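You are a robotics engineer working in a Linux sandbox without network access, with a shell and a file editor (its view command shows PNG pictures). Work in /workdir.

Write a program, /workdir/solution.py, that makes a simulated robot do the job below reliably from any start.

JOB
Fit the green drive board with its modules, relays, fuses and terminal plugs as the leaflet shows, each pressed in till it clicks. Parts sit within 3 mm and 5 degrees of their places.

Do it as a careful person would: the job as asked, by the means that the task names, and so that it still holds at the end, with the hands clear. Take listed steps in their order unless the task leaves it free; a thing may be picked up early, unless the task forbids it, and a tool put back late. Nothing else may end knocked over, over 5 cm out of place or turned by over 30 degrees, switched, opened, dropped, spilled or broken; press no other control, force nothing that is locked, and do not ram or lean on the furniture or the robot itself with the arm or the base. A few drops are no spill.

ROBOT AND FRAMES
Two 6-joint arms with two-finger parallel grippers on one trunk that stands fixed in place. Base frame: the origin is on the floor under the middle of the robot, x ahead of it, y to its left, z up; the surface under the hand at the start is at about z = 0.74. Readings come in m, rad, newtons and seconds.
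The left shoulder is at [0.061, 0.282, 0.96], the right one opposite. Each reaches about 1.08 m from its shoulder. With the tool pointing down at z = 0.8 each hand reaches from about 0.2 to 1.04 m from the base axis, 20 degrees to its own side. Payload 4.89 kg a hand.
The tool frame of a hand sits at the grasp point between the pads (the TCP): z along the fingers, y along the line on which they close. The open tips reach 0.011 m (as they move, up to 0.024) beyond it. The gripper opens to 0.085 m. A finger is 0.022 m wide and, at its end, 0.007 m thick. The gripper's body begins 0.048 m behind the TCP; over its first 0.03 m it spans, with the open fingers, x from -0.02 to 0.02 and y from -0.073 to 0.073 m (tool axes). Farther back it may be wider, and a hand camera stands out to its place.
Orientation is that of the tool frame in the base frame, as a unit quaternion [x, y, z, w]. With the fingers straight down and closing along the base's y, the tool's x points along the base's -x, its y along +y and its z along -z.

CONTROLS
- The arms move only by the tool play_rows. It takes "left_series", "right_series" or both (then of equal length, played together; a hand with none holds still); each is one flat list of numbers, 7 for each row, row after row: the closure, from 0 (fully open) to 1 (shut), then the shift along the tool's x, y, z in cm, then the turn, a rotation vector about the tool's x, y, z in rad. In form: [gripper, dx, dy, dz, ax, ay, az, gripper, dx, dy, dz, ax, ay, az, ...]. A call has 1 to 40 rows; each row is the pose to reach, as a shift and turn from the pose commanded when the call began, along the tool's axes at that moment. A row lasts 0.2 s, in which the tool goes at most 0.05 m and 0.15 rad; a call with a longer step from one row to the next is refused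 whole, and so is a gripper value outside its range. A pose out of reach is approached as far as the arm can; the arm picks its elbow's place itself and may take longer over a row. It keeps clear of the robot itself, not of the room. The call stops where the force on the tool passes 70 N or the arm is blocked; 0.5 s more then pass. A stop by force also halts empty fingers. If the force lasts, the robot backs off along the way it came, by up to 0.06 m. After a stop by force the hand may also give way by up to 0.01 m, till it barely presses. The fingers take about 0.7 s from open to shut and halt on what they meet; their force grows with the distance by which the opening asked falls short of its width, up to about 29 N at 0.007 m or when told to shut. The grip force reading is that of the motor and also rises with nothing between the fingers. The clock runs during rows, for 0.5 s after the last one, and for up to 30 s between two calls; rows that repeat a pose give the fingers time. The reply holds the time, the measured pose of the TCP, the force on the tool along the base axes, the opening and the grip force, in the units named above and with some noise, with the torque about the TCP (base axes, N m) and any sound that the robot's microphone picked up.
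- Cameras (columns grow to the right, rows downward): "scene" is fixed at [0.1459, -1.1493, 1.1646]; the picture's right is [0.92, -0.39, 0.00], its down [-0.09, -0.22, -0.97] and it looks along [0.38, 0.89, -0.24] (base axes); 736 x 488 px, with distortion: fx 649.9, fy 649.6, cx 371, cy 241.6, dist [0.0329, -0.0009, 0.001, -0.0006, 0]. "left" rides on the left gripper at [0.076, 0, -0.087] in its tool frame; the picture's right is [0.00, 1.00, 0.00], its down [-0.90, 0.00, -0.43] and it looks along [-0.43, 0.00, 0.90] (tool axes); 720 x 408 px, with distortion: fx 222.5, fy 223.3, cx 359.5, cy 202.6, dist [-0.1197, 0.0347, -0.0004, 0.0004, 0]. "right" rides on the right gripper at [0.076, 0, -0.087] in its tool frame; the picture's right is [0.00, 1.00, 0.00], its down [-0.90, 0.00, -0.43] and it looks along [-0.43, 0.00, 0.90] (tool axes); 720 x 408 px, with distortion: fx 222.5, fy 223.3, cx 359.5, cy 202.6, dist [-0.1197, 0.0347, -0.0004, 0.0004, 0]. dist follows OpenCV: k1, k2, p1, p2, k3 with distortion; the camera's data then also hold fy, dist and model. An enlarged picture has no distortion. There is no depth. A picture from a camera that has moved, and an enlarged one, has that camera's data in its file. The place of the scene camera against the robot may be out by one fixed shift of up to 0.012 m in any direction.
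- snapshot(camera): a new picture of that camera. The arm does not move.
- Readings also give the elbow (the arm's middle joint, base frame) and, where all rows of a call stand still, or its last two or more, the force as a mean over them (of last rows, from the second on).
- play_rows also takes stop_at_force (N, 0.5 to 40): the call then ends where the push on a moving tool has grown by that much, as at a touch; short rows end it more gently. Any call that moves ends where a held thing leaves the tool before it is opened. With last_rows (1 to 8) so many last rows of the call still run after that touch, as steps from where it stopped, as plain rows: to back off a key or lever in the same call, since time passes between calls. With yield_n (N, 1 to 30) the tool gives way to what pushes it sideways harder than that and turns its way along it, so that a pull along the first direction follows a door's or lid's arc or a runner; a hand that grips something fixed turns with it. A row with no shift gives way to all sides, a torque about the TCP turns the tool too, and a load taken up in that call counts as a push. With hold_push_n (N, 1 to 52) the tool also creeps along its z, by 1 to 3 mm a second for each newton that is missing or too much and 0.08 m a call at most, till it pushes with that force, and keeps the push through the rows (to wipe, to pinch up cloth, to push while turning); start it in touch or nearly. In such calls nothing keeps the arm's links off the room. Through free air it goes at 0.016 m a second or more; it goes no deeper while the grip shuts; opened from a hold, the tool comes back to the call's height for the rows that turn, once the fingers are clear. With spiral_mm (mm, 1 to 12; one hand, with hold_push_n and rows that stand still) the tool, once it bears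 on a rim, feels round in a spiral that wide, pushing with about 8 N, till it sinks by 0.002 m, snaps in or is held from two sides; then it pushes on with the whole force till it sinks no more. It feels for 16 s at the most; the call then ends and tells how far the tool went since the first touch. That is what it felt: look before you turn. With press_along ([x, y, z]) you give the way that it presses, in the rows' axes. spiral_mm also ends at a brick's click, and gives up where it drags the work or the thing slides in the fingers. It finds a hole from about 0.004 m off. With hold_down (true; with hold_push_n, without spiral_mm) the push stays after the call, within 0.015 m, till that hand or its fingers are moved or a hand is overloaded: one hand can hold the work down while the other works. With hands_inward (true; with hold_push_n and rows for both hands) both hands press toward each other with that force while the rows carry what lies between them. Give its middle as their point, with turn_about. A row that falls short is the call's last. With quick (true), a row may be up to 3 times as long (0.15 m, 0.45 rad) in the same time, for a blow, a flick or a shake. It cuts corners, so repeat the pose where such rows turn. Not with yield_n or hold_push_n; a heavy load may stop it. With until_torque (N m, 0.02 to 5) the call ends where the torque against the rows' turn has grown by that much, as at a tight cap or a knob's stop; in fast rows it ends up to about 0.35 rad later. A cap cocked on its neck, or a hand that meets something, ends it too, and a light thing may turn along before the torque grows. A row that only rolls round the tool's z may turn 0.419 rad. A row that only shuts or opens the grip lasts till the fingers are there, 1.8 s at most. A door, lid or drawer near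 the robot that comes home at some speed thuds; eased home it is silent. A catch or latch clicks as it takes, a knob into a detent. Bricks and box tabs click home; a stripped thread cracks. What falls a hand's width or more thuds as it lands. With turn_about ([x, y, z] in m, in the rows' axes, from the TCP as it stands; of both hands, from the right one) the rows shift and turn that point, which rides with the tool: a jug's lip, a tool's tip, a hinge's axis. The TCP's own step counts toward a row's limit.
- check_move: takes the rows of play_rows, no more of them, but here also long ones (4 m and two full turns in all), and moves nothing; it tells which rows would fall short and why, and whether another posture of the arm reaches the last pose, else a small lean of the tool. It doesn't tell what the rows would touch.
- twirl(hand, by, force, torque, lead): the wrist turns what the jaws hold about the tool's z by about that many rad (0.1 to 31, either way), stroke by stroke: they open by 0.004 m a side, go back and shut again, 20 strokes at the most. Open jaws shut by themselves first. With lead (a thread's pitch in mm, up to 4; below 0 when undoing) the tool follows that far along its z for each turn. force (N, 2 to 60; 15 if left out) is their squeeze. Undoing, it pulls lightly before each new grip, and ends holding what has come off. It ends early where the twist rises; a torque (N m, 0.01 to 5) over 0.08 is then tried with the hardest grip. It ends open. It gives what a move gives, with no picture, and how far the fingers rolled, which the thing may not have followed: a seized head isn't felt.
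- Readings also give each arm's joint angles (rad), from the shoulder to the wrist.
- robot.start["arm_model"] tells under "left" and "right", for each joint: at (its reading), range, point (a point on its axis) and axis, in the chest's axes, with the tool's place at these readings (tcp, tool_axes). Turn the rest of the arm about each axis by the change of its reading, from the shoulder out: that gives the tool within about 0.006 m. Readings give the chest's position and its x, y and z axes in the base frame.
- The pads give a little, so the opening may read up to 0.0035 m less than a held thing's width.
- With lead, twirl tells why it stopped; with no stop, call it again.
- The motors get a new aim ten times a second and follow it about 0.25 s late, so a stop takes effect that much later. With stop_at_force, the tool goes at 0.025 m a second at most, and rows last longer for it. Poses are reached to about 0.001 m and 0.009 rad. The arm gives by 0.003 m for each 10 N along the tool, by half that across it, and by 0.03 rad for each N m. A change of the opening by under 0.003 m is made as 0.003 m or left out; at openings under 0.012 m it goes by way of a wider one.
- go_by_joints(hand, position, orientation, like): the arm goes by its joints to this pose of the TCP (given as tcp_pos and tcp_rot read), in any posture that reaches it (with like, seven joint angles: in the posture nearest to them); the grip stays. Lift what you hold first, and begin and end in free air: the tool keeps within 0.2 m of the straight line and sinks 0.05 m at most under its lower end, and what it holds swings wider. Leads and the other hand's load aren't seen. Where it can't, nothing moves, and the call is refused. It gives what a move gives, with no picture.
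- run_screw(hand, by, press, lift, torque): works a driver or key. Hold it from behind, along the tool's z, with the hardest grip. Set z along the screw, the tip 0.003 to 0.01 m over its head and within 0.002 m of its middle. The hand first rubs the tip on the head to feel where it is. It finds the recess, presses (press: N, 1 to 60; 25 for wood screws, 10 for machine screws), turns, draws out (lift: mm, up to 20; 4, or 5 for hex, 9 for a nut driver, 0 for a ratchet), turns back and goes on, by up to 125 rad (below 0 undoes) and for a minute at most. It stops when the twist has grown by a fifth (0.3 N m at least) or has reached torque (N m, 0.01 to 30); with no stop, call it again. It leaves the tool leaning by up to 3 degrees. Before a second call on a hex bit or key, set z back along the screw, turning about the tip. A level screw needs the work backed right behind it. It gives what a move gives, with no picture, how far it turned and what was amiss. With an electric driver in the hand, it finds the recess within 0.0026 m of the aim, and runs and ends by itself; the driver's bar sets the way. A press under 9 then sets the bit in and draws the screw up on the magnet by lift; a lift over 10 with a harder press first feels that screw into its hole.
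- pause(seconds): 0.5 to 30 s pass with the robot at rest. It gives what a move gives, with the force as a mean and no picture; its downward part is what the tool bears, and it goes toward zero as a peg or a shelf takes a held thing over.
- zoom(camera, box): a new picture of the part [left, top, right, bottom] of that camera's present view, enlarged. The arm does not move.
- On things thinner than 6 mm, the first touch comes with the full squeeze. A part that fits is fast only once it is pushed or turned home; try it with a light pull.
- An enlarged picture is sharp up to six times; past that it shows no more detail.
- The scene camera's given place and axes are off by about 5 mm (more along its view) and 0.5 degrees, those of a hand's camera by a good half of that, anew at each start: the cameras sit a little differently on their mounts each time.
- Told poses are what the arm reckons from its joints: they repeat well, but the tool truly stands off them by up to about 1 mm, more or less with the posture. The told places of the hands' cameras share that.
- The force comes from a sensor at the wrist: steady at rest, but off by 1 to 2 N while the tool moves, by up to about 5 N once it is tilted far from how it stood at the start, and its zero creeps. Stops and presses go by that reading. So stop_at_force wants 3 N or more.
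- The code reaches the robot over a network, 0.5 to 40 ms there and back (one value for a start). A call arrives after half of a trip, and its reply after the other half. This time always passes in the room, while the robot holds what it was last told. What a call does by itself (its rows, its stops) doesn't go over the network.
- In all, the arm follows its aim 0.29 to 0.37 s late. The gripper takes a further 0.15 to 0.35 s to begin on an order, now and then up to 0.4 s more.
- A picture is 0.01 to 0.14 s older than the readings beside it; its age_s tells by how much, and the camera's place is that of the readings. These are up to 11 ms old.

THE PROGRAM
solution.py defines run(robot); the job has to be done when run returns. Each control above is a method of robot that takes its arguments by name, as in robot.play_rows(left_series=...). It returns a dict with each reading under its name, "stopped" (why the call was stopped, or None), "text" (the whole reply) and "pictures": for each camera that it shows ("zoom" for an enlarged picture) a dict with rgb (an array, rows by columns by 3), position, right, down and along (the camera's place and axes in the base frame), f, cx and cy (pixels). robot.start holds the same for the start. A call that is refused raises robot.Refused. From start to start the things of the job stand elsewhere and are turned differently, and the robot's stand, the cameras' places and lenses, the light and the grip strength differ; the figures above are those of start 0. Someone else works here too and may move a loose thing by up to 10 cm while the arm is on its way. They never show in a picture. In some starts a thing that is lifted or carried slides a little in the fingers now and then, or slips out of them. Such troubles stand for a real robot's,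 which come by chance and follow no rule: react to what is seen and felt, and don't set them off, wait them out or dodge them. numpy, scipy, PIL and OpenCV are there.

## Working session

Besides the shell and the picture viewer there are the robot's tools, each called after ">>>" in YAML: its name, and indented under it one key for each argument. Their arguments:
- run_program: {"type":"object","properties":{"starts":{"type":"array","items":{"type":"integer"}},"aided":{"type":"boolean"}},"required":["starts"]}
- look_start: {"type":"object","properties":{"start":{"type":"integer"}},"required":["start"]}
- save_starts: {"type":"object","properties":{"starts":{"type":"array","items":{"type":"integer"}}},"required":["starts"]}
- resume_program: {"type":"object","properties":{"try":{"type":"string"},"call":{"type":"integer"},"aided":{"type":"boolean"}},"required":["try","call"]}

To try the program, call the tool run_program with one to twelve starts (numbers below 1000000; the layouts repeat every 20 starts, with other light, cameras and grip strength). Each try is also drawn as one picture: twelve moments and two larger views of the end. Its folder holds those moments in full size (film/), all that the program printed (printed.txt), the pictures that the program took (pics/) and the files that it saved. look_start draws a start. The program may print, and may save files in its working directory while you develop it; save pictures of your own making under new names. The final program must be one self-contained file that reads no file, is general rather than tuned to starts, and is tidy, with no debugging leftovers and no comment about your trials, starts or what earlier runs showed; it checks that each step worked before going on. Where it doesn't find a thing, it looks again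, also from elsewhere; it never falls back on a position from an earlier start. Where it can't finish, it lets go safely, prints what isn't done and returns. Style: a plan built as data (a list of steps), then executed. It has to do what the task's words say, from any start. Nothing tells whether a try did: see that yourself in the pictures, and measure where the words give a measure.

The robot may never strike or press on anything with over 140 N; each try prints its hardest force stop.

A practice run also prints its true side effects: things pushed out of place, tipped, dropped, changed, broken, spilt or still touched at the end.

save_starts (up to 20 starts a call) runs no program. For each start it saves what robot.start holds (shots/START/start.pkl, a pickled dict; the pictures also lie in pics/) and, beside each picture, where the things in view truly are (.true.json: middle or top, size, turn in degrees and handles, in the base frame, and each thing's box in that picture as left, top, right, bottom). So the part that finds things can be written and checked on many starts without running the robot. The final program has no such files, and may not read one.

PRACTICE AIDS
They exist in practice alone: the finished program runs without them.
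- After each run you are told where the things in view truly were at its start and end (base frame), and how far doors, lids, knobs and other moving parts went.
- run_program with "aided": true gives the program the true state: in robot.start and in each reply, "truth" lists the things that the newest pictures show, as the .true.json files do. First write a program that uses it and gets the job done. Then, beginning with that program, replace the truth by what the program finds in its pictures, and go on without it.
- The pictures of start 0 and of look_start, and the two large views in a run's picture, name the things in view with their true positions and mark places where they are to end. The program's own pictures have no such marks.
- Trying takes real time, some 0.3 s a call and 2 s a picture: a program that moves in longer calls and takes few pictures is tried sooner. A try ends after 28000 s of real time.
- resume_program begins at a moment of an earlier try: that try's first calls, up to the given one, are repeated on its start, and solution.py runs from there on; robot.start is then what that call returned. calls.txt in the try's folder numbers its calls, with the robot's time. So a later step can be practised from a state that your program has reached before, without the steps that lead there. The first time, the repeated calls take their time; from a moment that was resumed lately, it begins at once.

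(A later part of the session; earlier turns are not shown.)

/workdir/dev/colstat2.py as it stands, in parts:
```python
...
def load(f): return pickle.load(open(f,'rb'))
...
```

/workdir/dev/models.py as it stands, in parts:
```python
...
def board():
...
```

```bash
cd /workdir; cat dev/ex.py; cat dev/cal_board.py; cat solution.py; cat dev/mont.py
```

```text
from base import *
from models import *
D8=np.array([0.00051,-0.00123,-0.00088,-0.00029,-0.00433,-0.00557]); D8[:3]+=CAM_R.T@[0,0,-0.0013]
def tip(w): return 0.011+np.sqrt(0.0575**2-(w/2-0.00565)**2)-0.044
def G(w): return float(np.clip(1-w/0.0852,0,1))
def say(tag,o,side='right'):
    extra=[l for l in o['text'].split('\n') if not l.startswith(('left_','right_','time','chest','truth'))]
    print(tag,'t',o['time'],'p',o[side+'_tcp_pos'],'F',o[side+'_force'],'M',o[side+'_moment'],'w',o[side+'_gripper_width'],o[side+'_gripper_force'],'|',' '.join(e for e in extra if 'joints allow' not in e).replace('the force on the tool changed by as much as was asked; the commanded pose now lies on the row\'s line, as far along as the tool got','touch')[:400])
def raw(A,rows,**kw):
    o=A.r.play_rows(**{A.side+'_series':[float(x) for r in rows for x in r]},**kw); A.st['last']=o; A.p,A.R=A.meas(); return o
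def look(A,kind,R,p,sig,size=0.07,name=None,D=D8,reaches=(10,8,6,4,3,2.5,2)):
    pic=A.zoom(p+R@[0,0,HGT[kind]*5e-4],size,name); v=View(pic,D)
    R,p,s=refine(v,SH[kind],R,p,sig,reaches)
    if name: cv2.imwrite(name+'_fit.png',draw(v,SH[kind],R,p))
    return R,p,s
def eul(R): return Rot.from_matrix(R).as_euler('ZYX',degrees=True).round(1)
PLACE=dict(controller=[(-70,-46)],converter=[(-5,-46)],radio=[(44,-46)],bridge=[(-75,2),(-17,2)],relay=[(37,2),(83,2)],pink=[(85,-46)],yellow=[(34,50)],orange=[(83,50)],green=[(-75,50),(-17,50)])
def grasp(close,u,alpha,T,w,camup=True):
    """close: closing axis, u: axis that is up when lying, alpha: lean from u toward part z, T tip centre (u,v)"""
    v=np.array([0,0,1.]); u=np.array(u,float); back=np.cos(alpha)*u+np.sin(alpha)*v
    z=-back; x=(np.sin(alpha)*u-np.cos(alpha)*v)*(1 if camup else -1); y=np.cross(z,x)
    return np.c_[x,y,z],(T[0]*u+T[1]*v)*1e-3+back*tip(w)
def pick(A,kind,R,p,Rg,pg,w,name):
    A.move(A.p*[1,1,0]+[0,0,0.87]); P=p+R@pg; Q=R@Rg
    A.move(P*[1,1,0]+[0,0,0.87],Q,g=G(w+0.02))
    A.move(P-Q[:,2]*0.04,hold=1)
    R,p,s=look(A,kind,R,p,FLAT,name=name+'_hover'); print(name,p.round(4),eul(R),s)
    P=p+R@pg; Q=R@Rg
    say('down',A.move(P,Q,step=0.01,hold=1)); say('shut',A.move(g=1)); say('lift',A.move(A.p+[0,0,0.05],hold=1))
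    return inhand(A,kind,Rg,pg,name)
def inhand(A,kind,Rg,pg,name):
    tp,tR=A.meas(); R2,p2,s=look(A,kind,tR@Rg.T,tp-tR@Rg.T@pg,[1e-3]*3+[0.03]*3,name=name+'_hand',reaches=(6,5,4,3,2.5,2))
    print('in hand',(R2.T@(tp-p2)-pg).round(5)*1e3,Rot.from_matrix(R2.T@tR@Rg.T).as_rotvec().round(3),round(s,2))
    return Rg,pg
def put(A,kind,R,p,Rg,pg,w,name,above=0.004,force=3):
    P=p+R@pg; Q=R@Rg
    A.move(A.p*[1,1,0]+[0,0,0.87]); A.move(P*[1,1,0]+[0,0,0.87],Q); A.move(P+[0,0,above],hold=2)
    say('touch',A.move(P-[0,0,0.003],step=0.0015,stop_at_force=force)); print('   dz',A.meas()[0][2]-P[2])
    if force>3: say('press',raw(A,[[1,0,0,0,0,0,0]]*8,hold_push_n=10,press_along=list(map(float,Q.T@[0,0,-1])))); print('   dz',A.meas()[0][2]-P[2])
    A.zoom(p+R@[0,0,0.015],0.07,name+'_down')
    say('open',A.move(g=G(w+0.012))); A.move(A.p-Q[:,2]*0.04,step=0.01,hold=2)
    R,p,s=look(A,kind,R,p,[2e-3,2e-3,1e-3,.03,.03,.05],name=name+'_put'); print('put',p.round(4),eul(R),s)
    return R,p
def insert(A,kind,place,BR,Bp,Rg,pg,w,name,err=(0,0,0),force=35):
    off=np.r_[PLACE[kind][place],Z]*1e-3
    A.move(A.p*[1,1,0]+[0,0,0.87]); A.move((Bp+BR@(off+pg))*[1,1,0]+[0,0,0.87],BR@Rg)
    A.move(Bp+BR@(off+pg)+[0,0,0.025],hold=2)
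    v=View(A.zoom(Bp+BR@off,0.16,name+'_board'),D8); BR,Bp,s=refine(v,SH['board'],BR,Bp,FLAT,(6,4,3,2)); print('board',Bp.round(4),eul(BR),s)
    P=Bp+BR@(off+pg+np.array(err)*1e-3)
    A.move(P+[0,0,0.012],BR@Rg,hold=2)
    say('touch',A.move(P,step=0.002,stop_at_force=5)); print('   dz',A.meas()[0][2]-P[2])
    say('press',raw(A,[[1,0,0,0,0,0,0]]*10,hold_push_n=force)); print('   dz',A.meas()[0][2]-P[2])
    if kind=='relay':
        say('pause',A.r.pause(seconds=1)); say('still',raw(A,[[1,0,0,0,0,0,0]]*3))
        say('open',raw(A,[[G(w+0.008),0,0,0,0,0,0]]))
        for k in range(4): say('up5',raw(A,[[G(w+0.008),0,0,-0.5,0,0,0]]*2))
        A.g=G(w+0.008)
    else:
        say('up2',raw(A,[[1,0,0,-0.2,0,0,0]]*2))
        say('open',A.move(g=G(w+0.008)))
    say('up',A.move(A.p+[0,0,0.04],step=0.02,hold=2))
    R,p,s=look(A,kind,BR,Bp+BR@off,[1e-3,1e-3,2e-3,.03,.03,.03],name=name+'_after'); print('seated',(BR.T@(p-Bp)-off).round(5)*1e3,eul(BR.T@R),s)
from models import *
import pickle,glob,os
def load(f): return pickle.load(open(f,'rb'))
def calib(pics,R,p,zsig=1e-5):
    sh=SH['board']; vs=[View(q) for q in pics]; delta=np.zeros(6); dv=np.zeros((len(vs),6)); tot=np.zeros(6)
    ends=[]
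    for v in vs:
        R1,p1,s=refine(v,sh,R,best_shift(v,sh,R,p,20)[0],[5e-3,5e-3,3e-3,.01,.01,.03],(6,5,5,4,4,3,3,2,1.5))
        i,n,uv,wt,off=find_edges(v,sh,R1,p1,1.5); ends.append((sh.outline(R1.T@(v.eye-p1),i),n,uv,wt/(1+(off/0.5)**2),s))
    from scipy.optimize import least_squares
    def res(x):
        out=[]
        for k,(v,(P,n,uv,w,_)) in enumerate(zip(vs,ends)):
            v.mount(x[:6]+x[10+6*k:16+6*k]); out.append(np.sqrt(w)*((v.project(P@(Rz(x[9])@R).T+p+x[6:9])-uv)*n).sum(1)/0.7)
        return np.r_[np.concatenate(out),x[:6]/([3e-3]*3+[5e-3]*3),x[8]/zsig,x[10:]/np.tile([2e-4]*3+[3e-4]*3,len(vs))]
    r=least_squares(res,np.zeros(10+6*len(vs)),x_scale=1e-3)
    return r.x,[round(e[4],2) for e in ends]
if __name__=='__main__':
  out={}
  for dn in sorted(glob.glob('/workdir/runs/006_*')):
    S=load(dn+'/start.pkl')
    for side in ('left','right'):
        pics=[load(f) for f in sorted(glob.glob(f'{dn}/board_{side}_*.pkl'))]
        if len(pics)<3: print(dn,side,len(pics)); continue
        T=[[t for t in q['truth'] if t['name']=='drive board'][0] for q in pics]
        moved=np.ptp([t['centre'] for t in T],axis=0).max()
        if moved>0.002: print(dn,side,'moved',[(t['centre'],t['yaw']) for t in T]); continue
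        _,R,p=true_pose(T[0])
        x,s=calib(pics,R,p); x2,_=calib(pics,R,p,2e-3)
        out[dn,side]=x[:6]
        print(dn[-7:],side[0],len(pics),(x[:6]*1e3).round(1),'board',(x[6:8]*1e3).round(1),'dz',(x2[8]*1e3).round(1),'view',abs(x[10:].reshape(-1,6)[:,:3]).max().round(5)*1e3,min(s))
  pickle.dump(out,open('deltas.pkl','wb'))
import sys; sys.path.insert(0,'/workdir/dev')
from ex import *
def run(robot):
    st={'last':robot.start}
    S=pickle.load(open('/workdir/shots/8/start.pkl','rb'))
    robot.start['pictures']['right']=S['pictures']['right']
    A=Arm(robot,'right',st)
    BR,Bp=Rz(d(-98)),np.array([0.66,-0.005,0.74])
    top=lambda z,w,yaw=0:(Rz(yaw)@DOWN,np.array([0,0,z*1e-3+tip(w)]))
    # fuse
    k,R,p=true_pose(dict(name='pink fuse',centre=[0.496,-0.054,0.744],yaw=-20,tilt=88)); w=0.028
    Rg,pg=grasp(0,[0,1,0],d(50),(5.4,11),w)
    Rg,pg=pick(A,k,R,p,Rg,pg,w,'fuse')
    R,p=put(A,k,Rz(d(90)),np.array([0.66,-0.245,0.7445]),Rg,pg,w,'fuse',above=0.013,force=4)
    Rg,pg=top(14,0.0078,d(0)); 
    Rg,pg=pick(A,k,R,p,Rg,pg,0.0078,'fuse2')
    insert(A,k,0,BR,Bp,Rg,pg,0.0078,'fuse2',err=(0,1.2,0))
    # relay
    k,R,p=true_pose(dict(name='grey relay',centre=[0.418,0.055,0.753],yaw=-78,tilt=90)); w=0.026
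    Rg,pg=grasp(0,[1,0,0],d(50),(-1,15),w)
    Rg,pg=pick(A,k,R,p,Rg,pg,w,'relay')
    R,p=put(A,k,Rz(d(180)),np.array([0.55,-0.3,0.74]),Rg,pg,w,'relay')
    Rg,pg=top(19,w,d(180)); 
    Rg,pg=pick(A,k,R,p,Rg,pg,w,'relay2')
    insert(A,k,0,BR,Bp,Rg,pg,w,'relay2',err=(1.0,0,0))
    # radio
    k,R,p=true_pose(dict(name='radio module',centre=[0.516,0.076,0.749],yaw=48,tilt=107)); w=0.028
    Rg,pg=grasp(0,[1,0,0],d(-17),(-7,9),w,False)
    Rg,pg=pick(A,k,R,p,Rg,pg,w,'radio0')
    R,p=put(A,k,Rz(d(-48))@R,np.array([0.45,-0.3,p[2]]),Rg,pg,w,'radio0')
    Rg,pg=grasp(0,[1,0,0],d(45),(0,9.5),w)
    Rg,pg=pick(A,k,R,p,Rg,pg,w,'radio')
    R,p=put(A,k,Rz(d(180)),np.array([0.55,-0.3,0.74]),Rg,pg,w,'radio')
    Rg,pg=top(4,0.024,d(90))
    Rg,pg=pick(A,k,R,p,Rg,pg,0.024,'radio2')
    insert(A,k,0,BR,Bp,Rg,pg,0.024,'radio2')
    A.move(A.p+[0,0,0.06])
import sys,cv2,numpy as np
# usage: mont.py out cols [rot] files...
out=sys.argv[1]; cols=int(sys.argv[2]); fs=sys.argv[3:]
rot=False; sc=1
if fs[0]=='rot': rot=True; fs=fs[1:]
if fs[0].startswith('s='): sc=float(fs[0][2:]); fs=fs[1:]
ims=[]
for f in fs:
    im=cv2.imread(f)
    if rot: im=im[::-1,::-1].copy()
    if sc!=1: im=cv2.resize(im,None,fx=sc,fy=sc,interpolation=cv2.INTER_AREA if sc<1 else cv2.INTER_CUBIC)
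    cv2.putText(im,f.split('/')[-1][:-4],(3,12),0,0.4,(0,255,255),1)
    ims.append(im)
h=max(i.shape[0] for i in ims); w=max(i.shape[1] for i in ims)
W=np.zeros((h*((len(ims)+cols-1)//cols),w*cols,3),np.uint8)
for k,im in enumerate(ims): W[k//cols*h:k//cols*h+im.shape[0],k%cols*w:k%cols*w+im.shape[1]]=im
cv2.imwrite(out,W)
```

```bash
cd /workdir; ls runs; ls runs/006_start3; python3 dev/mont.py /tmp/m.png 2 runs/006_start3/survey_left_0.png runs/006_start3/survey_right_0.png runs/006_start3/survey_left_1.png runs/006_start3/survey_right_1.png runs/006_start3/survey_left_2.png runs/006_start3/survey_right_2.png
```

```text
002_start0
003_start0
004_start0
005_start8
006_start1
006_start10
006_start13
006_start14
006_start16
006_start18
006_start2
006_start3
006_start4
006_start5
006_start6
006_start9
007_start8
008_start8
009_start8
010_start8
011_start8
board_left_0.pkl
board_left_0.png
board_left_1.pkl
board_left_1.png
board_left_2.pkl
board_left_2.png
board_left_3.pkl
board_left_3.png
board_right_0.pkl
board_right_0.png
board_right_1.pkl
board_right_1.png
board_right_2.pkl
board_right_2.png
board_right_3.pkl
board_right_3.png
calls.txt
film
film.png
fing_left_0.5.pkl
fing_left_0.5.png
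fing_left_0.pkl
fing_left_0.png
fing_right_0.5.pkl
fing_right_0.5.png
fing_right_0.pkl
fing_right_0.png
part_00bridgemodule.pkl
part_00bridgemodule.png
part_01bridgemodule.pkl
part_01bridgemodule.png
part_02controllermodule.pkl
part_02controllermodule.png
part_03convertermodule.pkl
part_03convertermodule.png
part_04radiomodule.pkl
part_04radiomodule.png
part_05greyrelay.pkl
part_05greyrelay.png
part_06greyrelay.pkl
part_06greyrelay.png
part_07yellowfuse.pkl
part_07yellowfuse.png
part_08pinkfuse.pkl
part_08pinkfuse.png
part_09greenplug.pkl
part_09greenplug.png
part_10greenplug.pkl
part_10greenplug.png
part_11orangeplug.pkl
part_11orangeplug.png
pics
printed.txt
solution.py
start.pkl
survey_left_0.pkl
survey_left_0.png
survey_left_1.pkl
survey_left_1.png
survey_left_2.pkl
survey_left_2.png
survey_right_0.pkl
survey_right_0.png
survey_right_1.pkl
survey_right_1.png
survey_right_2.pkl
survey_right_2.png
```

View /tmp/m.png

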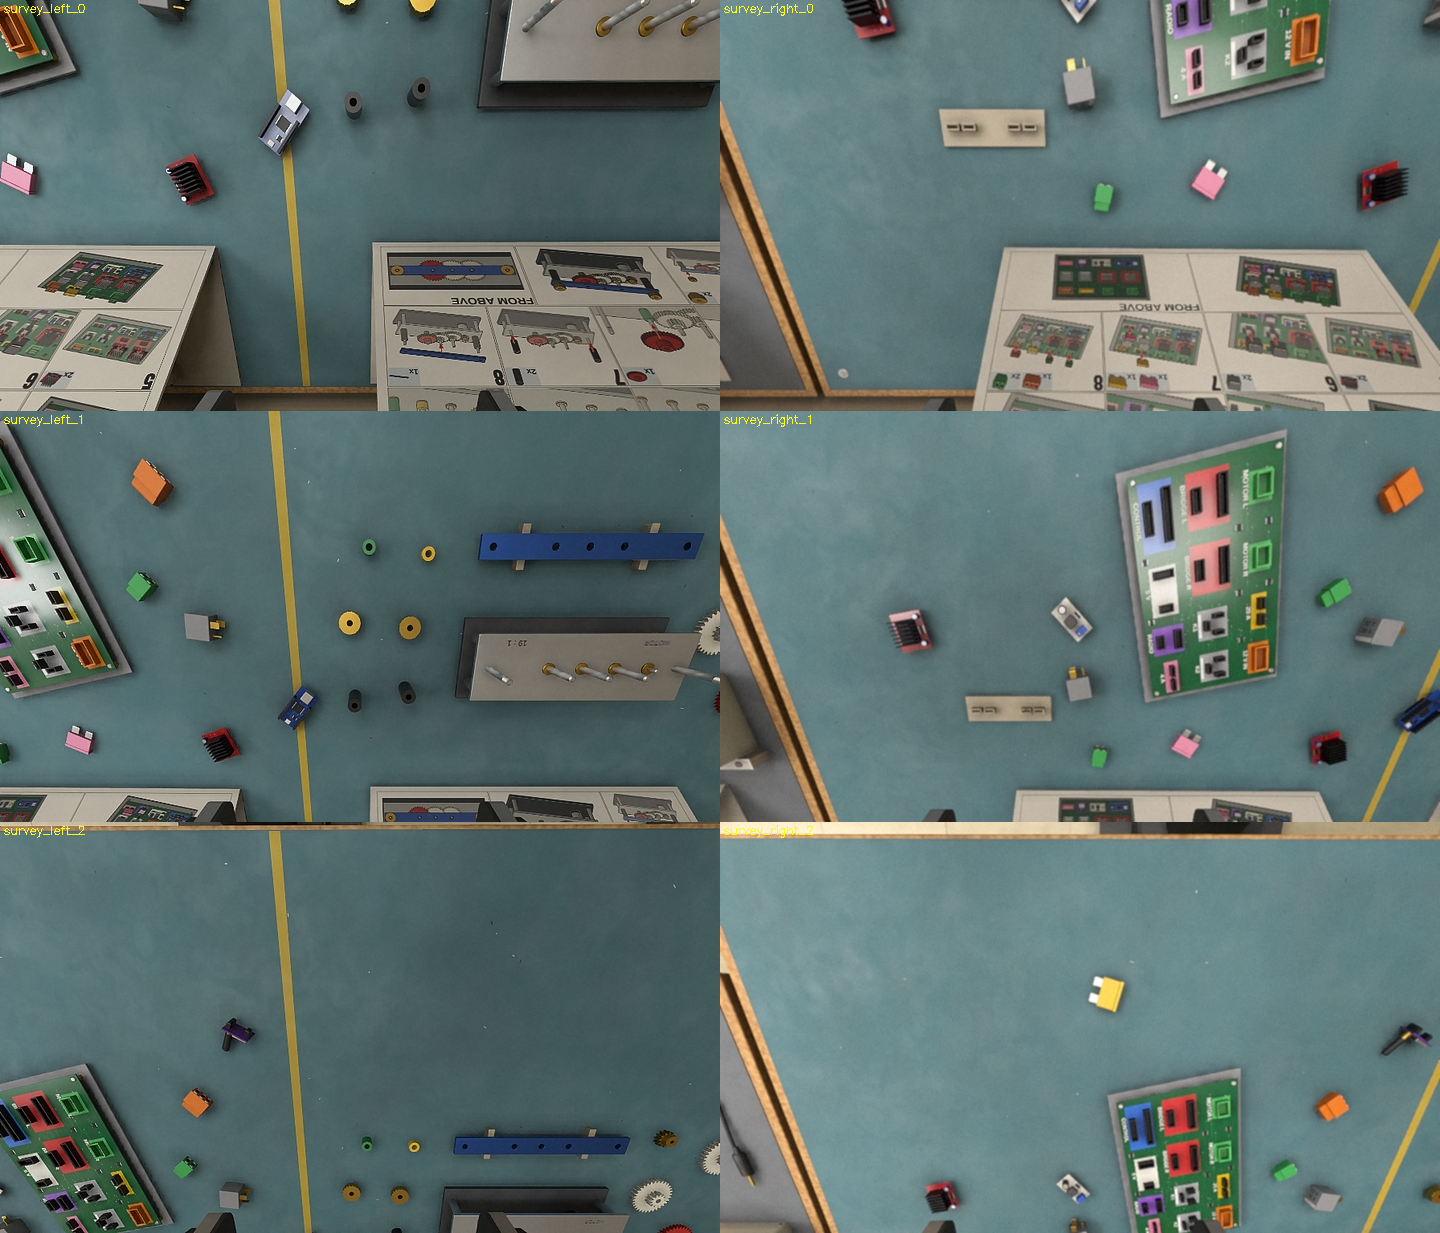

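```bash
cd /workdir; python3 dev/mont.py /tmp/m.png 4 s=0.55 runs/006_start3/part_*.png runs/006_start3/board_left_[01].png runs/006_start3/board_right_[01].png; python3 - <<E
import pickle
p=pickle.load(open('runs/006_start3/part_00bridgemodule.pkl','rb'))
print({k:(v if k not in('rgb','truth','other') else None) for k,v in p.items()}); print(p['truth'][:3])
S=pickle.load(open('runs/006_start3/start.pkl','rb'))
print(S.keys()); print({k:(v if k!='rgb' else v.shape) for k,v in S['pictures']['left'].items()})
E
```

```text
{'position': array([0.6865, 0.0426, 0.9019]), 'right': array([9.0e-04, 1.0e+00, 1.6e-03]), 'down': array([ 0.9024, -0.0014,  0.431 ]), 'along': array([ 0.431 ,  0.0011, -0.9024]), 'f': 778.8, 'cx': 360.1, 'cy': 183.9, 'age_s': 0.104, 'rgb': None, 'truth': None, 'side': 'left', 'width': 0.0851, 'tcp': (array([0.7625, 0.0427, 0.8149]), array([[-1.      ,  0.      ,  0.      ],
       [ 0.      ,  0.999998,  0.002   ],
       [ 0.      ,  0.002   , -0.999998]])), 'other': None}
[{'name': 'drive board', 'centre': [0.574, -0.145, 0.754], 'size': [0.228, 0.156, 0.028], 'yaw': 12.0, 'tilt': 0, 'foot_top_z': [0.74, 0.768]}, {'name': 'bridge module', 'centre': [0.763, 0.043, 0.753], 'size': [0.04, 0.034, 0.027], 'yaw': 20.0, 'tilt': 0, 'foot_top_z': [0.74, 0.767]}, {'name': 'bridge module', 'centre': [0.619, -0.464, 0.753], 'size': [0.04, 0.034, 0.027], 'yaw': -170.0, 'tilt': 0, 'foot_top_z': [0.74, 0.767]}]
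dict_keys(['stopped', 'text', 'time', 'left_tcp_pos', 'left_tcp_rot', 'left_force', 'left_moment', 'left_gripper_width', 'left_gripper_force', 'left_joint angles', 'left_elbow', 'right_tcp_pos', 'right_tcp_rot', 'right_force', 'right_moment', 'right_gripper_width', 'right_gripper_force', 'right_joint angles', 'right_elbow', 'chest position', 'chest axes', 'truth', 'pictures', 'arm_model'])
{'position': array([0.59  , 0.2929, 1.0709]), 'right': array([-0.002 ,  1.    , -0.0021]), 'down': array([0.9025, 0.0027, 0.4305]), 'along': array([ 0.4305, -0.001 , -0.9025]), 'f': 222.5, 'cx': 359.5, 'cy': 202.6, 'fy': 223.3, 'dist': array([-0.1197,  0.0347, -0.0004,  0.0004,  0.    ]), 'model': 'radial', 'age_s': 0.108, 'rgb': (408, 720, 3)}
```

View /tmp/m.png

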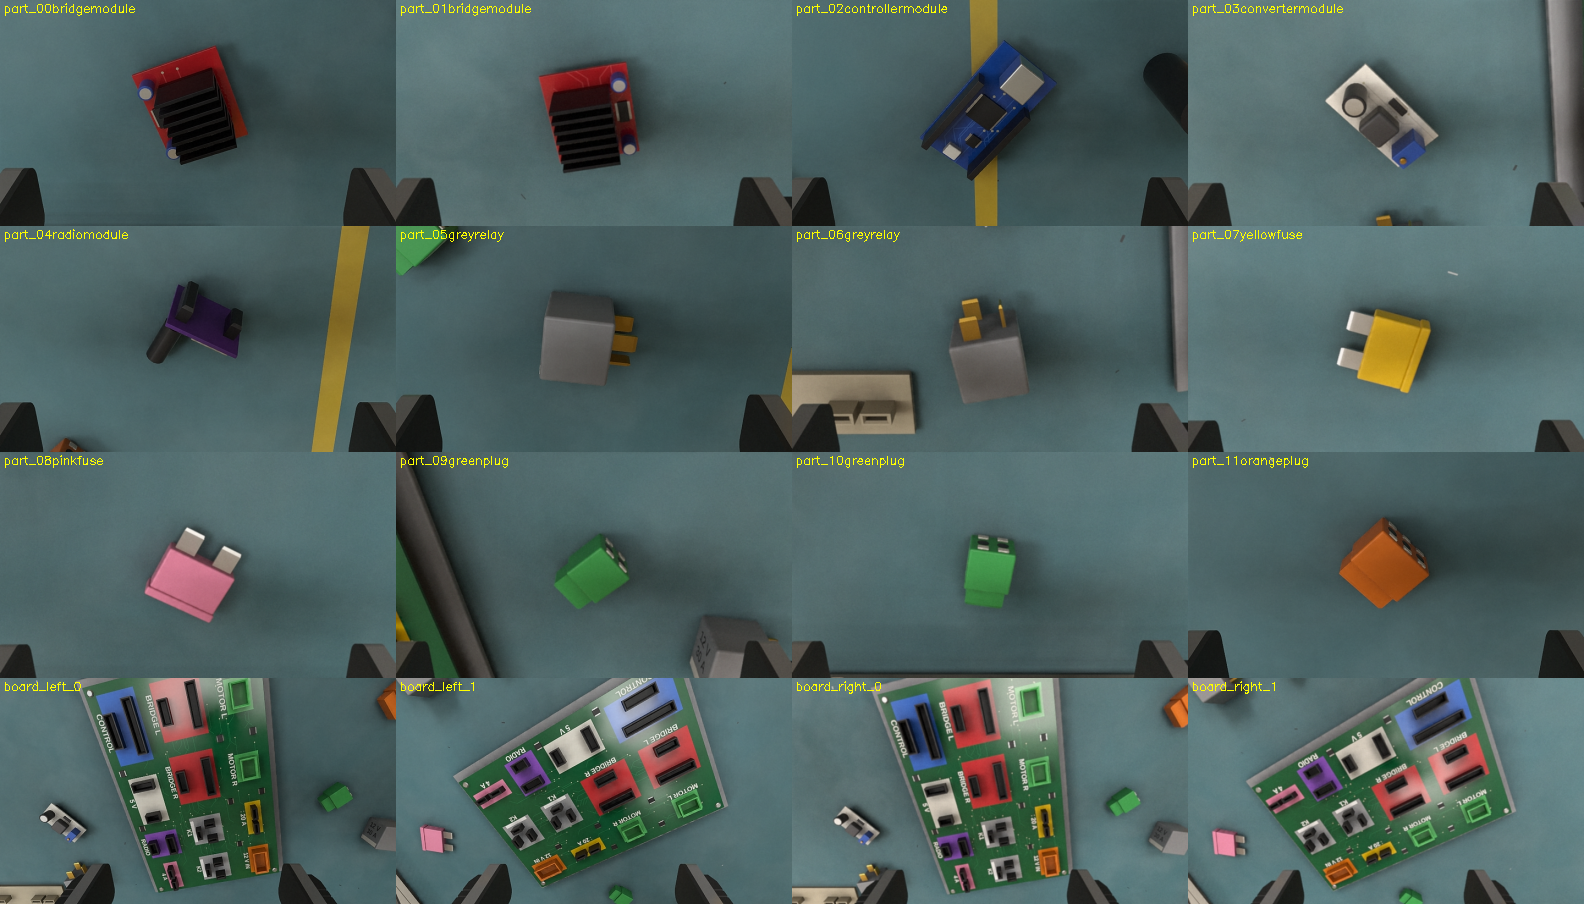

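```bash
cd /workdir/dev; cat colstat2.py; python3 - <<E
import pickle,numpy as np
C=pickle.load(open('colours.pkl','rb'))
print(type(C))
for k,v in C.items():
    v=np.vstack(v) if isinstance(v,list) else v
    f=np.log(v+12.); a=f[:,0]-f[:,1]; b=f[:,2]-(f[:,0]+f[:,1])/2; L=f.mean(1)
    q=lambda x:np.percentile(x,[5,25,50,75,95]).round(2)
    print(k,len(v),np.median(v,0).round(),'a',q(a),'b',q(b),'L',q(L))
E
```

```text
from models import *
import pickle,glob,collections
def load(f): return pickle.load(open(f,'rb'))
DL=load('deltas.pkl'); T=np.array([0.765,1,0.985])
data=collections.defaultdict(list); rows=[]
for dn in sorted(glob.glob('/workdir/runs/006_*')):
    for side in ('left','right'):
        ref=np.median(load(f'{dn}/survey_{side}_1.pkl')['rgb'][:,250:470].reshape(-1,3).astype(float),0); gain=T/(ref/ref[1])
        for f in sorted(glob.glob(f'{dn}/board_{side}_*.pkl'))+sorted(glob.glob(f'{dn}/survey_{side}_[01].pkl')):
            q=load(f); v=View(q,DL[dn,side]); img=cv2.GaussianBlur(q['rgb'],(0,0),0.7)*gain
            for t in q['truth']:
                if t['name']=='leaflet' and side=='left' and 'y_0' in f: print(dn[-7:],t)
                if kind_of(t['name']) not in (('board',) if 'board' in f else ('stand',)): continue
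                k,R,p=true_pose(t); sh=SH[k]
                U,V,lab=labels(v,sh,R,p,2)
                if lab.size<100: continue
                er=cv2.erode((lab+1).astype('u1'),np.ones((3,3)))==cv2.dilate((lab+1).astype('u1'),np.ones((3,3)))
                for j,c in enumerate(sh.colours):
                    m=(lab==j)&er
                    if m.any(): data[c+('' if j else '0')].append(img[V[m],U[m]]/110/T)
pickle.dump(dict(data),open('colours.pkl','wb'))
<class 'dict'>
grey0 165813 [1. 1. 1.] a [0.   0.02 0.02 0.03 0.03] b [-0.02 -0.02 -0.01 -0.01 -0.  ] L [2.52 2.55 2.57 2.59 2.61]
pcb 1134341 [1. 1. 1.] a [-0.04 -0.03 -0.02 -0.    0.03] b [-0.02 -0.02 -0.01 -0.01 -0.01] L [2.52 2.53 2.54 2.56 2.62]
green 43624 [1. 1. 0.] a [-0.04 -0.03 -0.03 -0.02 -0.02] b [-0.03 -0.03 -0.02 -0.02 -0.01] L [2.51 2.53 2.54 2.56 2.58]
red 118661 [2. 0. 0.] a [0.08 0.1  0.12 0.13 0.15] b [-0.08 -0.07 -0.06 -0.05 -0.04] L [2.54 2.55 2.56 2.57 2.6 ]
black 213571 [0. 0. 0.] a [0.   0.01 0.01 0.01 0.03] b [-0.02 -0.01 -0.01 -0.    0.01] L [2.49 2.5  2.51 2.52 2.54]
orange 39192 [2. 1. 0.] a [0.05 0.06 0.08 0.09 0.1 ] b [-0.1  -0.08 -0.07 -0.06 -0.04] L [2.52 2.54 2.55 2.57 2.6 ]
yellow 7720 [2. 1. 0.] a [0.04 0.05 0.06 0.06 0.07] b [-0.14 -0.12 -0.11 -0.09 -0.05] L [2.55 2.57 2.58 2.59 2.62]
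pink 13833 [2. 1. 1.] a [0.04 0.07 0.08 0.09 0.1 ] b [-0.03 -0.03 -0.03 -0.03 -0.02] L [2.56 2.59 2.61 2.63 2.66]
grey 68420 [2. 1. 1.] a [0.02 0.03 0.03 0.04 0.05] b [-0.03 -0.02 -0.02 -0.02 -0.01] L [2.55 2.58 2.6  2.62 2.66]
blue 51023 [1. 1. 2.] a [-0.02 -0.02 -0.01  0.01  0.03] b [0.   0.03 0.05 0.06 0.07] L [2.53 2.56 2.57 2.59 2.64]
white 54112 [2. 2. 2.] a [0.03 0.04 0.04 0.05 0.05] b [-0.04 -0.03 -0.03 -0.03 -0.02] L [2.6  2.62 2.64 2.65 2.67]
purple 32162 [2. 1. 1.] a [0.03 0.05 0.05 0.06 0.07] b [-0.    0.01  0.02  0.03  0.03] L [2.55 2.57 2.58 2.61 2.64]
beige0 12568 [2. 2. 1.] a [0.03 0.04 0.05 0.05 0.05] b [-0.05 -0.04 -0.04 -0.04 -0.03] L [2.58 2.61 2.62 2.63 2.65]
beige 947 [2. 1. 1.] a [0.02 0.03 0.03 0.04 0.04] b [-0.04 -0.04 -0.03 -0.03 -0.02] L [2.53 2.56 2.58 2.6  2.62]
```

```bash
mkdir -p /workdir/src && cd /workdir/src && cat > p1_geometry.py <<'E'
"""Fits the drive board with its modules, relays, fuses and terminal plugs, in the leaflet's order.

Things are found by fitting solid models to the pictures of the hand cameras, which are first
calibrated on the board. A part that lies is stood up (a fuse in its stand), then taken from above
and pressed into its socket. Lengths are in metres, those of the solid models in millimetres.
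"""
from collections import namedtuple
from functools import cached_property, lru_cache
from itertools import product
from math import acos, asin, atan2, cos, hypot, pi, radians, sin, sqrt

import cv2
import numpy as np
from numpy.lib.stride_tricks import sliding_window_view
from scipy.optimize import least_squares
from scipy.spatial import ConvexHull
from scipy.spatial.transform import Rotation

Step = namedtuple("Step", "name kind x y")  # x, y: the socket's place on the board, in mm

PLAN = [
    Step("controller module", "controller", -70, -46),
    Step("converter module", "converter", -5, -46),
    Step("radio module", "radio", 44, -46),
    Step("bridge module L", "bridge", -75, 2),
    Step("bridge module R", "bridge", -17, 2),
    Step("relay K1", "relay", 37, 2),
    Step("relay K2", "relay", 83, 2),
    Step("pink fuse (4 A)", "pink fuse", 85, -46),
    Step("yellow fuse (20 A)", "yellow fuse", 34, 50),
    Step("orange plug (12 V IN)", "orange plug", 83, 50),
    Step("green plug (MOTOR L)", "green plug", -75, 50),
    Step("green plug (MOTOR R)", "green plug", -17, 50),
]

MM = 1e-3
TABLE = 0.74  # height of the bench
DECK = 18.5  # height of the board's face over the bench, in mm
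X, Y, Z = np.eye(3)


class Trouble(Exception):
    """Something did not go as planned; the step is taken up again from a fresh look."""


# ---------------------------------------------------------------- poses (4 x 4 matrices)

def norm(v):
    return np.linalg.norm(v, axis=-1)


def unit(v):
    return np.asarray(v, float) / norm(v)[..., None]


def turn(vector):
    return cv2.Rodrigues(np.asarray(vector, float))[0]


def rotation_vector(rotation):
    return Rotation.from_matrix(rotation).as_rotvec()


def pose(rotation=np.eye(3), position=0.0):
    result = np.eye(4)
    result[:3, :3], result[:3, 3] = rotation, position
    return result


def inverse(frame):
    return pose(frame[:3, :3].T, -frame[:3, :3].T @ frame[:3, 3])


def apply(frame, points):
    return points @ frame[:3, :3].T + frame[:3, 3]


def shifted(frame, by):
    return pose(frame[:3, :3], frame[:3, 3] + by)


def angle_between(a, b):
    return acos(np.clip((np.sum(a[:3, :3] * b[:3, :3]) - 1) / 2, -1, 1))


def aligning(a, b):
    """The shortest rotation that takes direction a to direction b."""
    axis = np.cross(a, b)
    if norm(axis) < 1e-6:
        return np.eye(3) if a @ b > 0 else turn(pi * unit(np.cross(a, np.eye(3)[abs(a).argmin()])))
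    return turn(unit(axis) * atan2(norm(axis), a @ b))


def directions(count):
    """Unit vectors spread evenly over the sphere."""
    k = np.arange(count)
    z, azimuth = 1 - (2 * k + 1) / count, k * pi * (3 - sqrt(5))
    return np.c_[np.sqrt(1 - z * z) * np.cos(azimuth), np.sqrt(1 - z * z) * np.sin(azimuth), z]


def grid(*axes):
    return np.stack(np.meshgrid(*axes, indexing="ij"), -1).reshape(-1, len(axes))


def steps(reach, pitch):
    return np.arange(-round(reach / pitch), round(reach / pitch) + 1) * pitch


# ---------------------------------------------------------------- solids and shapes

Solid = namedtuple("Solid", "colour lower upper radius")  # convex, between two rings of corners
SIGHT_LINES = directions(256)


def rectangle(x, y, z, length, width):
    return (np.array([[-1, -1, 0], [1, -1, 0], [1, 1, 0], [-1, 1, 0]]) * (length / 2, width / 2, 0) + (x, y, z)) * MM


def box(colour, x, y, length, width, bottom, top, radius=0.0):
    rings = (rectangle(x, y, z, length - 2 * radius, width - 2 * radius) for z in (bottom + radius, top - radius))
    return [Solid(colour, *rings, radius * MM)]


def rod(colour, x, y, diameter, bottom, top):
    a = np.arange(12) * pi / 6
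    circle = np.c_[np.cos(a), np.sin(a), 0 * a] * diameter / 2
    return [Solid(colour, (circle + (x, y, bottom)) * MM, (circle + (x, y, top)) * MM, 0.0)]


def pin(colour, x, y, length, width, top, lead=1.2):
    """A box that stands on a chamfered end."""
    less = min(1.6, 0.6 * min(length, width))
    end = Solid(colour, rectangle(x, y, 0, length - less, width - less), rectangle(x, y, lead, length, width), 0.0)
    return box(colour, x, y, length, width, lead, top) + [end]


class Shape:
    """A rigid thing made of convex solids. grain is the pitch at which it is sampled."""

    def __init__(self, solids, grain=1.25 * MM, symmetric=False):
        self.solids, self.grain, self.symmetric = solids, grain, symmetric
        self.colours = sorted({solid.colour for solid in solids})
        self.faces, edges, self.looks = [], [], {}
        for k, (_, lower, upper, radius) in enumerate(solids):
            after = np.roll(np.arange(len(lower)), -1)
            sides = unit(np.cross(lower[after] - lower, upper - lower))
            up = unit(np.cross(upper[1] - upper[0], upper[2] - upper[1]))
            normals = np.vstack([sides, -up, up])
            self.faces.append(np.c_[normals, np.sum(normals * np.vstack([lower, lower[0], upper[0]]), 1) + radius])
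            for i, j in enumerate(after):
                edges += [(lower[i], lower[j], sides[i], -up, radius, k), (upper[i], upper[j], sides[i], up, radius, k),
                          (lower[i], upper[i], sides[i - 1], sides[i], radius, k)]
        self.planes = np.vstack(self.faces)
        self.first_plane = np.cumsum([0] + [len(faces) for faces in self.faces[:-1]])
        start, end, *about = (np.array(column) for column in zip(*edges))
        counts = np.round(norm(end - start) / grain).astype(int)
        edge = np.repeat(np.arange(len(counts)), counts)
        share = np.concatenate([(np.arange(count) + 0.75) / (count + 0.5) for count in counts])
        self.edge_points = start[edge] + (end - start)[edge] * share[:, None]
        self.edge_ways = unit(end - start)[edge]
        self.normal_a, self.normal_b, self.edge_radius, self.edge_owner = (column[edge] for column in about)
        self.corners = np.vstack([np.vstack([s.lower, s.upper]) + s.radius * way
                                  for s in solids for way in (X, Y, Z, -X, -Y, -Z)])
        self.middle = (self.corners.min(0) + self.corners.max(0)) / 2
        self.radius = norm(self.corners - self.middle).max()

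    def solids_at(self, frame):
        return [s._replace(lower=apply(frame, s.lower), upper=apply(frame, s.upper)) for s in self.solids]

    def centred(self, rotation, middle):
        """The pose that puts the shape's middle there."""
        return pose(rotation, middle - rotation @ self.middle)

    def cast(self, eye, rays, margin=0.0):
        """How many ray lengths from the eye each ray meets each solid; inf where it misses."""
        slope = rays.astype("f4") @ self.planes[:, :3].T.astype("f4")
        slope[slope == 0] = 1e-9
        t = (self.planes[:, 3] + margin - self.planes[:, :3] @ eye).astype("f4") / slope
        near = np.maximum.reduceat(np.where(slope < 0, t, -np.inf), self.first_plane, axis=1)
        far = np.minimum.reduceat(np.where(slope > 0, t, np.inf), self.first_plane, axis=1)
        return np.where((near < far) & (near > 0), near, np.inf)

    def outline(self, eye):
        """Points of the edges that show from the eye, their directions, and how crisp they are."""
        back = eye - self.edge_points
        front_a, front_b = np.sum(back * self.normal_a, 1) > 0, np.sum(back * self.normal_b, 1) > 0
        rim = front_a != front_b
        i = np.flatnonzero(rim | (front_a & front_b & (np.sum(self.normal_a * self.normal_b, 1) < 0.5)))
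        between, across = unit(self.normal_a[i] + self.normal_b[i]), unit(np.cross(self.edge_ways[i], back[i]))
        out = np.where(rim[i, None], across * np.sign(np.sum(across * between, 1))[:, None], between)
        points = self.edge_points[i] + self.edge_radius[i, None] * out
        hits = self.cast(eye, points + 0.15 * MM * out - eye)
        hits[np.arange(len(i)), self.edge_owner[i]] = np.inf
        shown = hits.min(1) > 0.9995
        crisp = np.where(rim[i] | (self.edge_radius[i] == 0), 1.0, 0.25)
        return points[shown], self.edge_ways[i][shown], crisp[shown]

    def surface(self, eye, pitch):
        """Points of the surface on an even grid as seen from the eye, and their colours' numbers."""
        flat = grid(steps(self.radius, pitch), steps(self.radius, pitch), [0])
        rays = self.middle + flat[norm(flat) < self.radius] @ aligning(Z, unit(eye - self.middle)).T - eye
        hits = self.cast(eye, rays)
        met = np.isfinite(hits.min(1))
        colour = np.array([self.colours.index(solid.colour) for solid in self.solids])
        return eye + rays[met] * hits.min(1)[met, None], colour[hits.argmin(1)[met]]

    def look(self, eye):
        """Surface and outline for the nearest of a fixed set of sight lines."""
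        k = (SIGHT_LINES @ (eye - self.middle)).argmax()
        if k not in self.looks:
            eye = self.middle + SIGHT_LINES[k] * 0.25
            points, ways, crisp = self.outline(eye)
            self.looks[k] = self.surface(eye, 1.6 * self.grain) + (points[crisp == 1], ways[crisp == 1])
        return self.looks[k]

    @cached_property
    def centre_of_mass(self):
        cells = self.middle + grid(*[steps(self.radius, self.grain)] * 3)
        inside = [(cells @ faces[:, :3].T <= faces[:, 3]).all(1) for faces in self.faces]
        return cells[np.any(inside, axis=0)].mean(0)

    @cached_property
    def rests(self):
        """The poses in which it can lie on the plane z = 0, with its middle over the origin."""
        found = []
        for face in ConvexHull(self.corners).equations:
            rotation = aligning(face[:3], -Z)
            if all(rest[2, :3] @ rotation[2] < 0.998 for rest in found):
                points = (self.corners - self.centre_of_mass) @ rotation.T / MM
                feet = points[points[:, 2] < points[:, 2].min() + 0.02, :2].astype("f4")
                if cv2.pointPolygonTest(cv2.convexHull(feet), (0, 0), True) > 0.8:
                    found.append(self.centred(rotation, Z * -((self.corners - self.middle) @ rotation[2]).min()))
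        return found


E
cat > p2_models.py <<'E'
# ---------------------------------------------------------------- the things of the job
# A part's frame has its origin between the ends of its pins; fitted, it has the board's axes.

def both(make):
    return make(-1) + make(1)


def controller():
    return (box("blue", 0, 0, 52, 26, 7, 8.6) + box("metal", -20, 0, 12, 11, 8.6, 19, 0.4)
            + box("black", 0, 0, 11, 11, 8.6, 10) + box("black", 13, 4, 5, 4, 8.6, 10)
            + box("white", 21.5, 0, 5, 6, 8.6, 11.6, 0.4) + both(lambda s: box("black", 6.5, 11 * s, 35, 2.6, 8.6, 17))
            + pin("black", 0, 9, 40, 4.4, 7) + pin("black", 0, -9, 24, 4.4, 7))


def converter():
    return (box("white", 0, 0, 42, 22, 7, 8.6) + rod("black", -15, 0, 9, 8.6, 21)
            + box("dark", 0, -2, 12, 12, 8.6, 16.5, 1.2) + box("blue", 14.5, 0, 7, 12, 8.6, 19, 0.3)
            + box("black", 0, 8, 8, 3, 8.6, 10.1) + pin("black", -16, 0, 4.4, 16, 7) + pin("black", 16, 0, 4.4, 10, 7))


def radio():
    return (box("purple", 0, 0, 24, 28, 7, 8.6) + box("metal", 0, -4.5, 18, 15, 8.6, 12, 0.4)
            + rod("brass", 0, 9, 6.5, 8.6, 15.5) + rod("black", 0, 9, 8, 15.5, 35.6)
            + pin("black", 0, 9.5, 16, 4.4, 7) + pin("black", 0, -9.5, 10, 4.4, 7))


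def bridge():
    return (box("red", 0, 0, 40, 34, 7, 8.6) + box("black", 0, 2, 26, 22, 8.6, 27)
            + box("black", 0, -13, 9, 4, 8.6, 10.1) + both(lambda s: rod("blue", 14 * s, -13, 6, 8.6, 15.3))
            + pin("black", 0, 12, 30, 4.4, 7) + pin("black", 0, -12, 16, 4.4, 7))


def relay():
    return (box("grey", 0, 0, 26, 26, 9, 34, 1.3) + box("white", 0, -9.5, 22, 4, 33.9, 34.15)
            + pin("brass", 0, -8, 6.4, 1.2, 9) + both(lambda s: pin("brass", 8.5 * s, 4, 1.2, 6.4, 9)))


def fuse(colour):
    return (box(colour, 0, 0, 28, 7.8, 9, 27.7, 0.6) + box(colour, 0, 0, 29.2, 8.8, 27.2, 30.6, 0.6)
            + both(lambda s: pin("metal", 8 * s, 0, 8, 1.2, 9)))


def plug(colour, length):
    return box(colour, 0, 0, length, 15, 8, 25, 0.8) + pin(colour, 0, 0, length - 2.4, 10, 8)


def fuse_stand():
    return box("beige", 0, 0, 104, 32, 0, 3.6) + [
        solid for x in (-38, -22, 22, 38) for solid in box("beige", x, 0, 12.9, 6, 3.6, 14)]


def bare_board():
    marks = {  # for each kind: the printed field (colour, length, width) and the sockets (colour, x, y, size)
        "controller": (("blue", 57, 31), [("black", 0, 9, 44, 8.3, 7.2), ("black", 0, -9, 28, 8.3, 7.2)]),
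        "converter": (("white", 47, 27), [("black", -16, 0, 8.3, 20, 7.2), ("black", 16, 0, 8.3, 14, 7.2)]),
        "radio": (("purple", 29, 33), [("black", 0, 9.5, 20, 8.3, 7.2), ("black", 0, -9.5, 14, 8.3, 7.2)]),
        "bridge": (("red", 45, 39), [("black", 0, 12, 34, 8.3, 7.2), ("black", 0, -12, 20, 8.3, 7.2)]),
        "relay": (("grey", 31, 31), [("black", 0, -8, 10.4, 5.2, 9.3), ("black", -8.5, 4, 5.2, 10.4, 9.3),
                                     ("black", 8.5, 4, 5.2, 10.4, 9.3)]),
        "pink fuse": (("pink", 35, 15), [("black", -8, 0, 12, 5.2, 9.2), ("black", 8, 0, 12, 5.2, 9.2)]),
        "yellow fuse": (("yellow", 35, 15), [("black", -8, 0, 12, 5.2, 9.2), ("black", 8, 0, 12, 5.2, 9.2)]),
        "orange plug": (("orange", 33, 21), [("orange", 0, 0, 26.5, 14.2, 9)]),
        "green plug": (("green", 25, 21), [("green", 0, 0, 19, 14.2, 9)]),
    }
    solids = box("grey", 0, 0, 228, 156, 0, 6.5) + box("pcb", 0, 0, 212, 140, DECK - 1.6, DECK)
    for step in PLAN:
        (paint, *size), sockets = marks[step.kind]
        solids += box(paint, step.x, step.y, *size, DECK - 0.2, DECK + 0.02)
        for colour, x, y, length, width, height in sockets:
            solids += box(colour, step.x + x, step.y + y, length, width, DECK, DECK + height)
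    return solids


PARTS = {
    "controller": Shape(controller()),
    "converter": Shape(converter()),
    "radio": Shape(radio()),
    "bridge": Shape(bridge()),
    "relay": Shape(relay()),
    "pink fuse": Shape(fuse("pink"), symmetric=True),
    "yellow fuse": Shape(fuse("yellow"), symmetric=True),
    "orange plug": Shape(plug("orange", 24.8), symmetric=True),
    "green plug": Shape(plug("green", 17.2), symmetric=True),
}
STAND = Shape(fuse_stand(), 2 * MM, symmetric=True)
STAND_SLOTS = [pose(position=(x * MM, 0, 4.5 * MM)) for x in (-30, 30)]
BOARD_GRAIN = 3 * MM


def seat(step):
    """The pose of the fitted part in the board's frame."""
    return pose(position=np.array([step.x, step.y, DECK]) * MM)


E
cd /workdir && cat src/p1_geometry.py src/p2_models.py > /tmp/t.py && cat >> /tmp/t.py <<'E'
import time
t=time.time()
for k,s in PARTS.items():
    print(k,(s.centre_of_mass*1e3).round(1),[(r[2,:3].round(2).tolist()) for r in s.rests])
print(time.time()-t)
E
python3 /tmp/t.py
```

```text
controller [-1.6  0.5  8.9] [[1.0, 0.0, 0.0], [-0.0, -1.0, -0.08], [0.0, 1.0, -0.08], [-0.97, 0.0, -0.23], [-0.05, 0.0, -1.0], [0.0, 0.0, 1.0], [0.0, 0.96, 0.3], [0.0, -0.96, 0.3]]
converter [-0.3 -0.4 10.5] [[0.99, 0.0, -0.12], [-0.07, 0.0, -1.0], [-0.07, -0.7, 0.71], [0.0, 0.89, 0.46], [-0.0, 0.91, -0.41], [0.0, -0.89, 0.46], [0.0, 0.0, 1.0], [-0.96, 0.0, -0.28]]
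radio [-0.   1.9 12.1] [[-0.96, 0.0, -0.28], [0.0, 0.82, -0.58], [0.96, 0.0, -0.28], [0.0, -1.0, -0.04], [0.82, 0.0, 0.57], [0.0, 0.0, 1.0], [-0.82, 0.0, 0.57], [0.0, 0.93, 0.37]]
bridge [-0.   1.3 14.2] [[-0.0, 0.86, -0.51], [0.93, 0.0, -0.36], [-0.0, 0.0, -1.0], [-0.93, 0.0, -0.36], [0.0, -0.98, -0.21], [0.0, 0.0, 1.0], [0.0, 0.9, 0.43]]
relay [-0.   0.  21.3] [[-0.71, -0.71, 0.0], [0.0, 0.0, 1.0], [0.0, -1.0, 0.0], [-0.71, 0.71, 0.0], [-1.0, 0.0, 0.0], [0.0, 1.0, 0.0], [0.71, 0.71, 0.0], [1.0, 0.0, 0.0], [0.71, -0.71, 0.0], [-0.0, -0.01, -1.0]]
pink fuse [-0.  -0.  19.2] [[0.0, 1.0, 0.03], [-0.0, 0.0, -1.0], [-1.0, 0.0, 0.03], [0.0, -1.0, 0.03], [1.0, 0.0, 0.03]]
yellow fuse [-0.  -0.  19.2] [[0.0, 1.0, 0.03], [-0.0, 0.0, -1.0], [-1.0, 0.0, 0.03], [0.0, -1.0, 0.03], [1.0, 0.0, 0.03]]
orange plug [-0.   0.  13.6] [[-0.0, 0.0, -1.0], [-1.0, 0.0, 0.0], [1.0, 0.0, 0.0], [0.0, 0.0, 1.0], [0.0, 1.0, 0.0], [0.0, -1.0, 0.0]]
green plug [ 0.   0.  13.7] [[-0.0, 0.0, -1.0], [-1.0, 0.0, 0.0], [1.0, 0.0, 0.0], [0.0, 0.0, 1.0], [0.0, 1.0, 0.0], [0.0, -1.0, 0.0]]
0.18094229698181152
```

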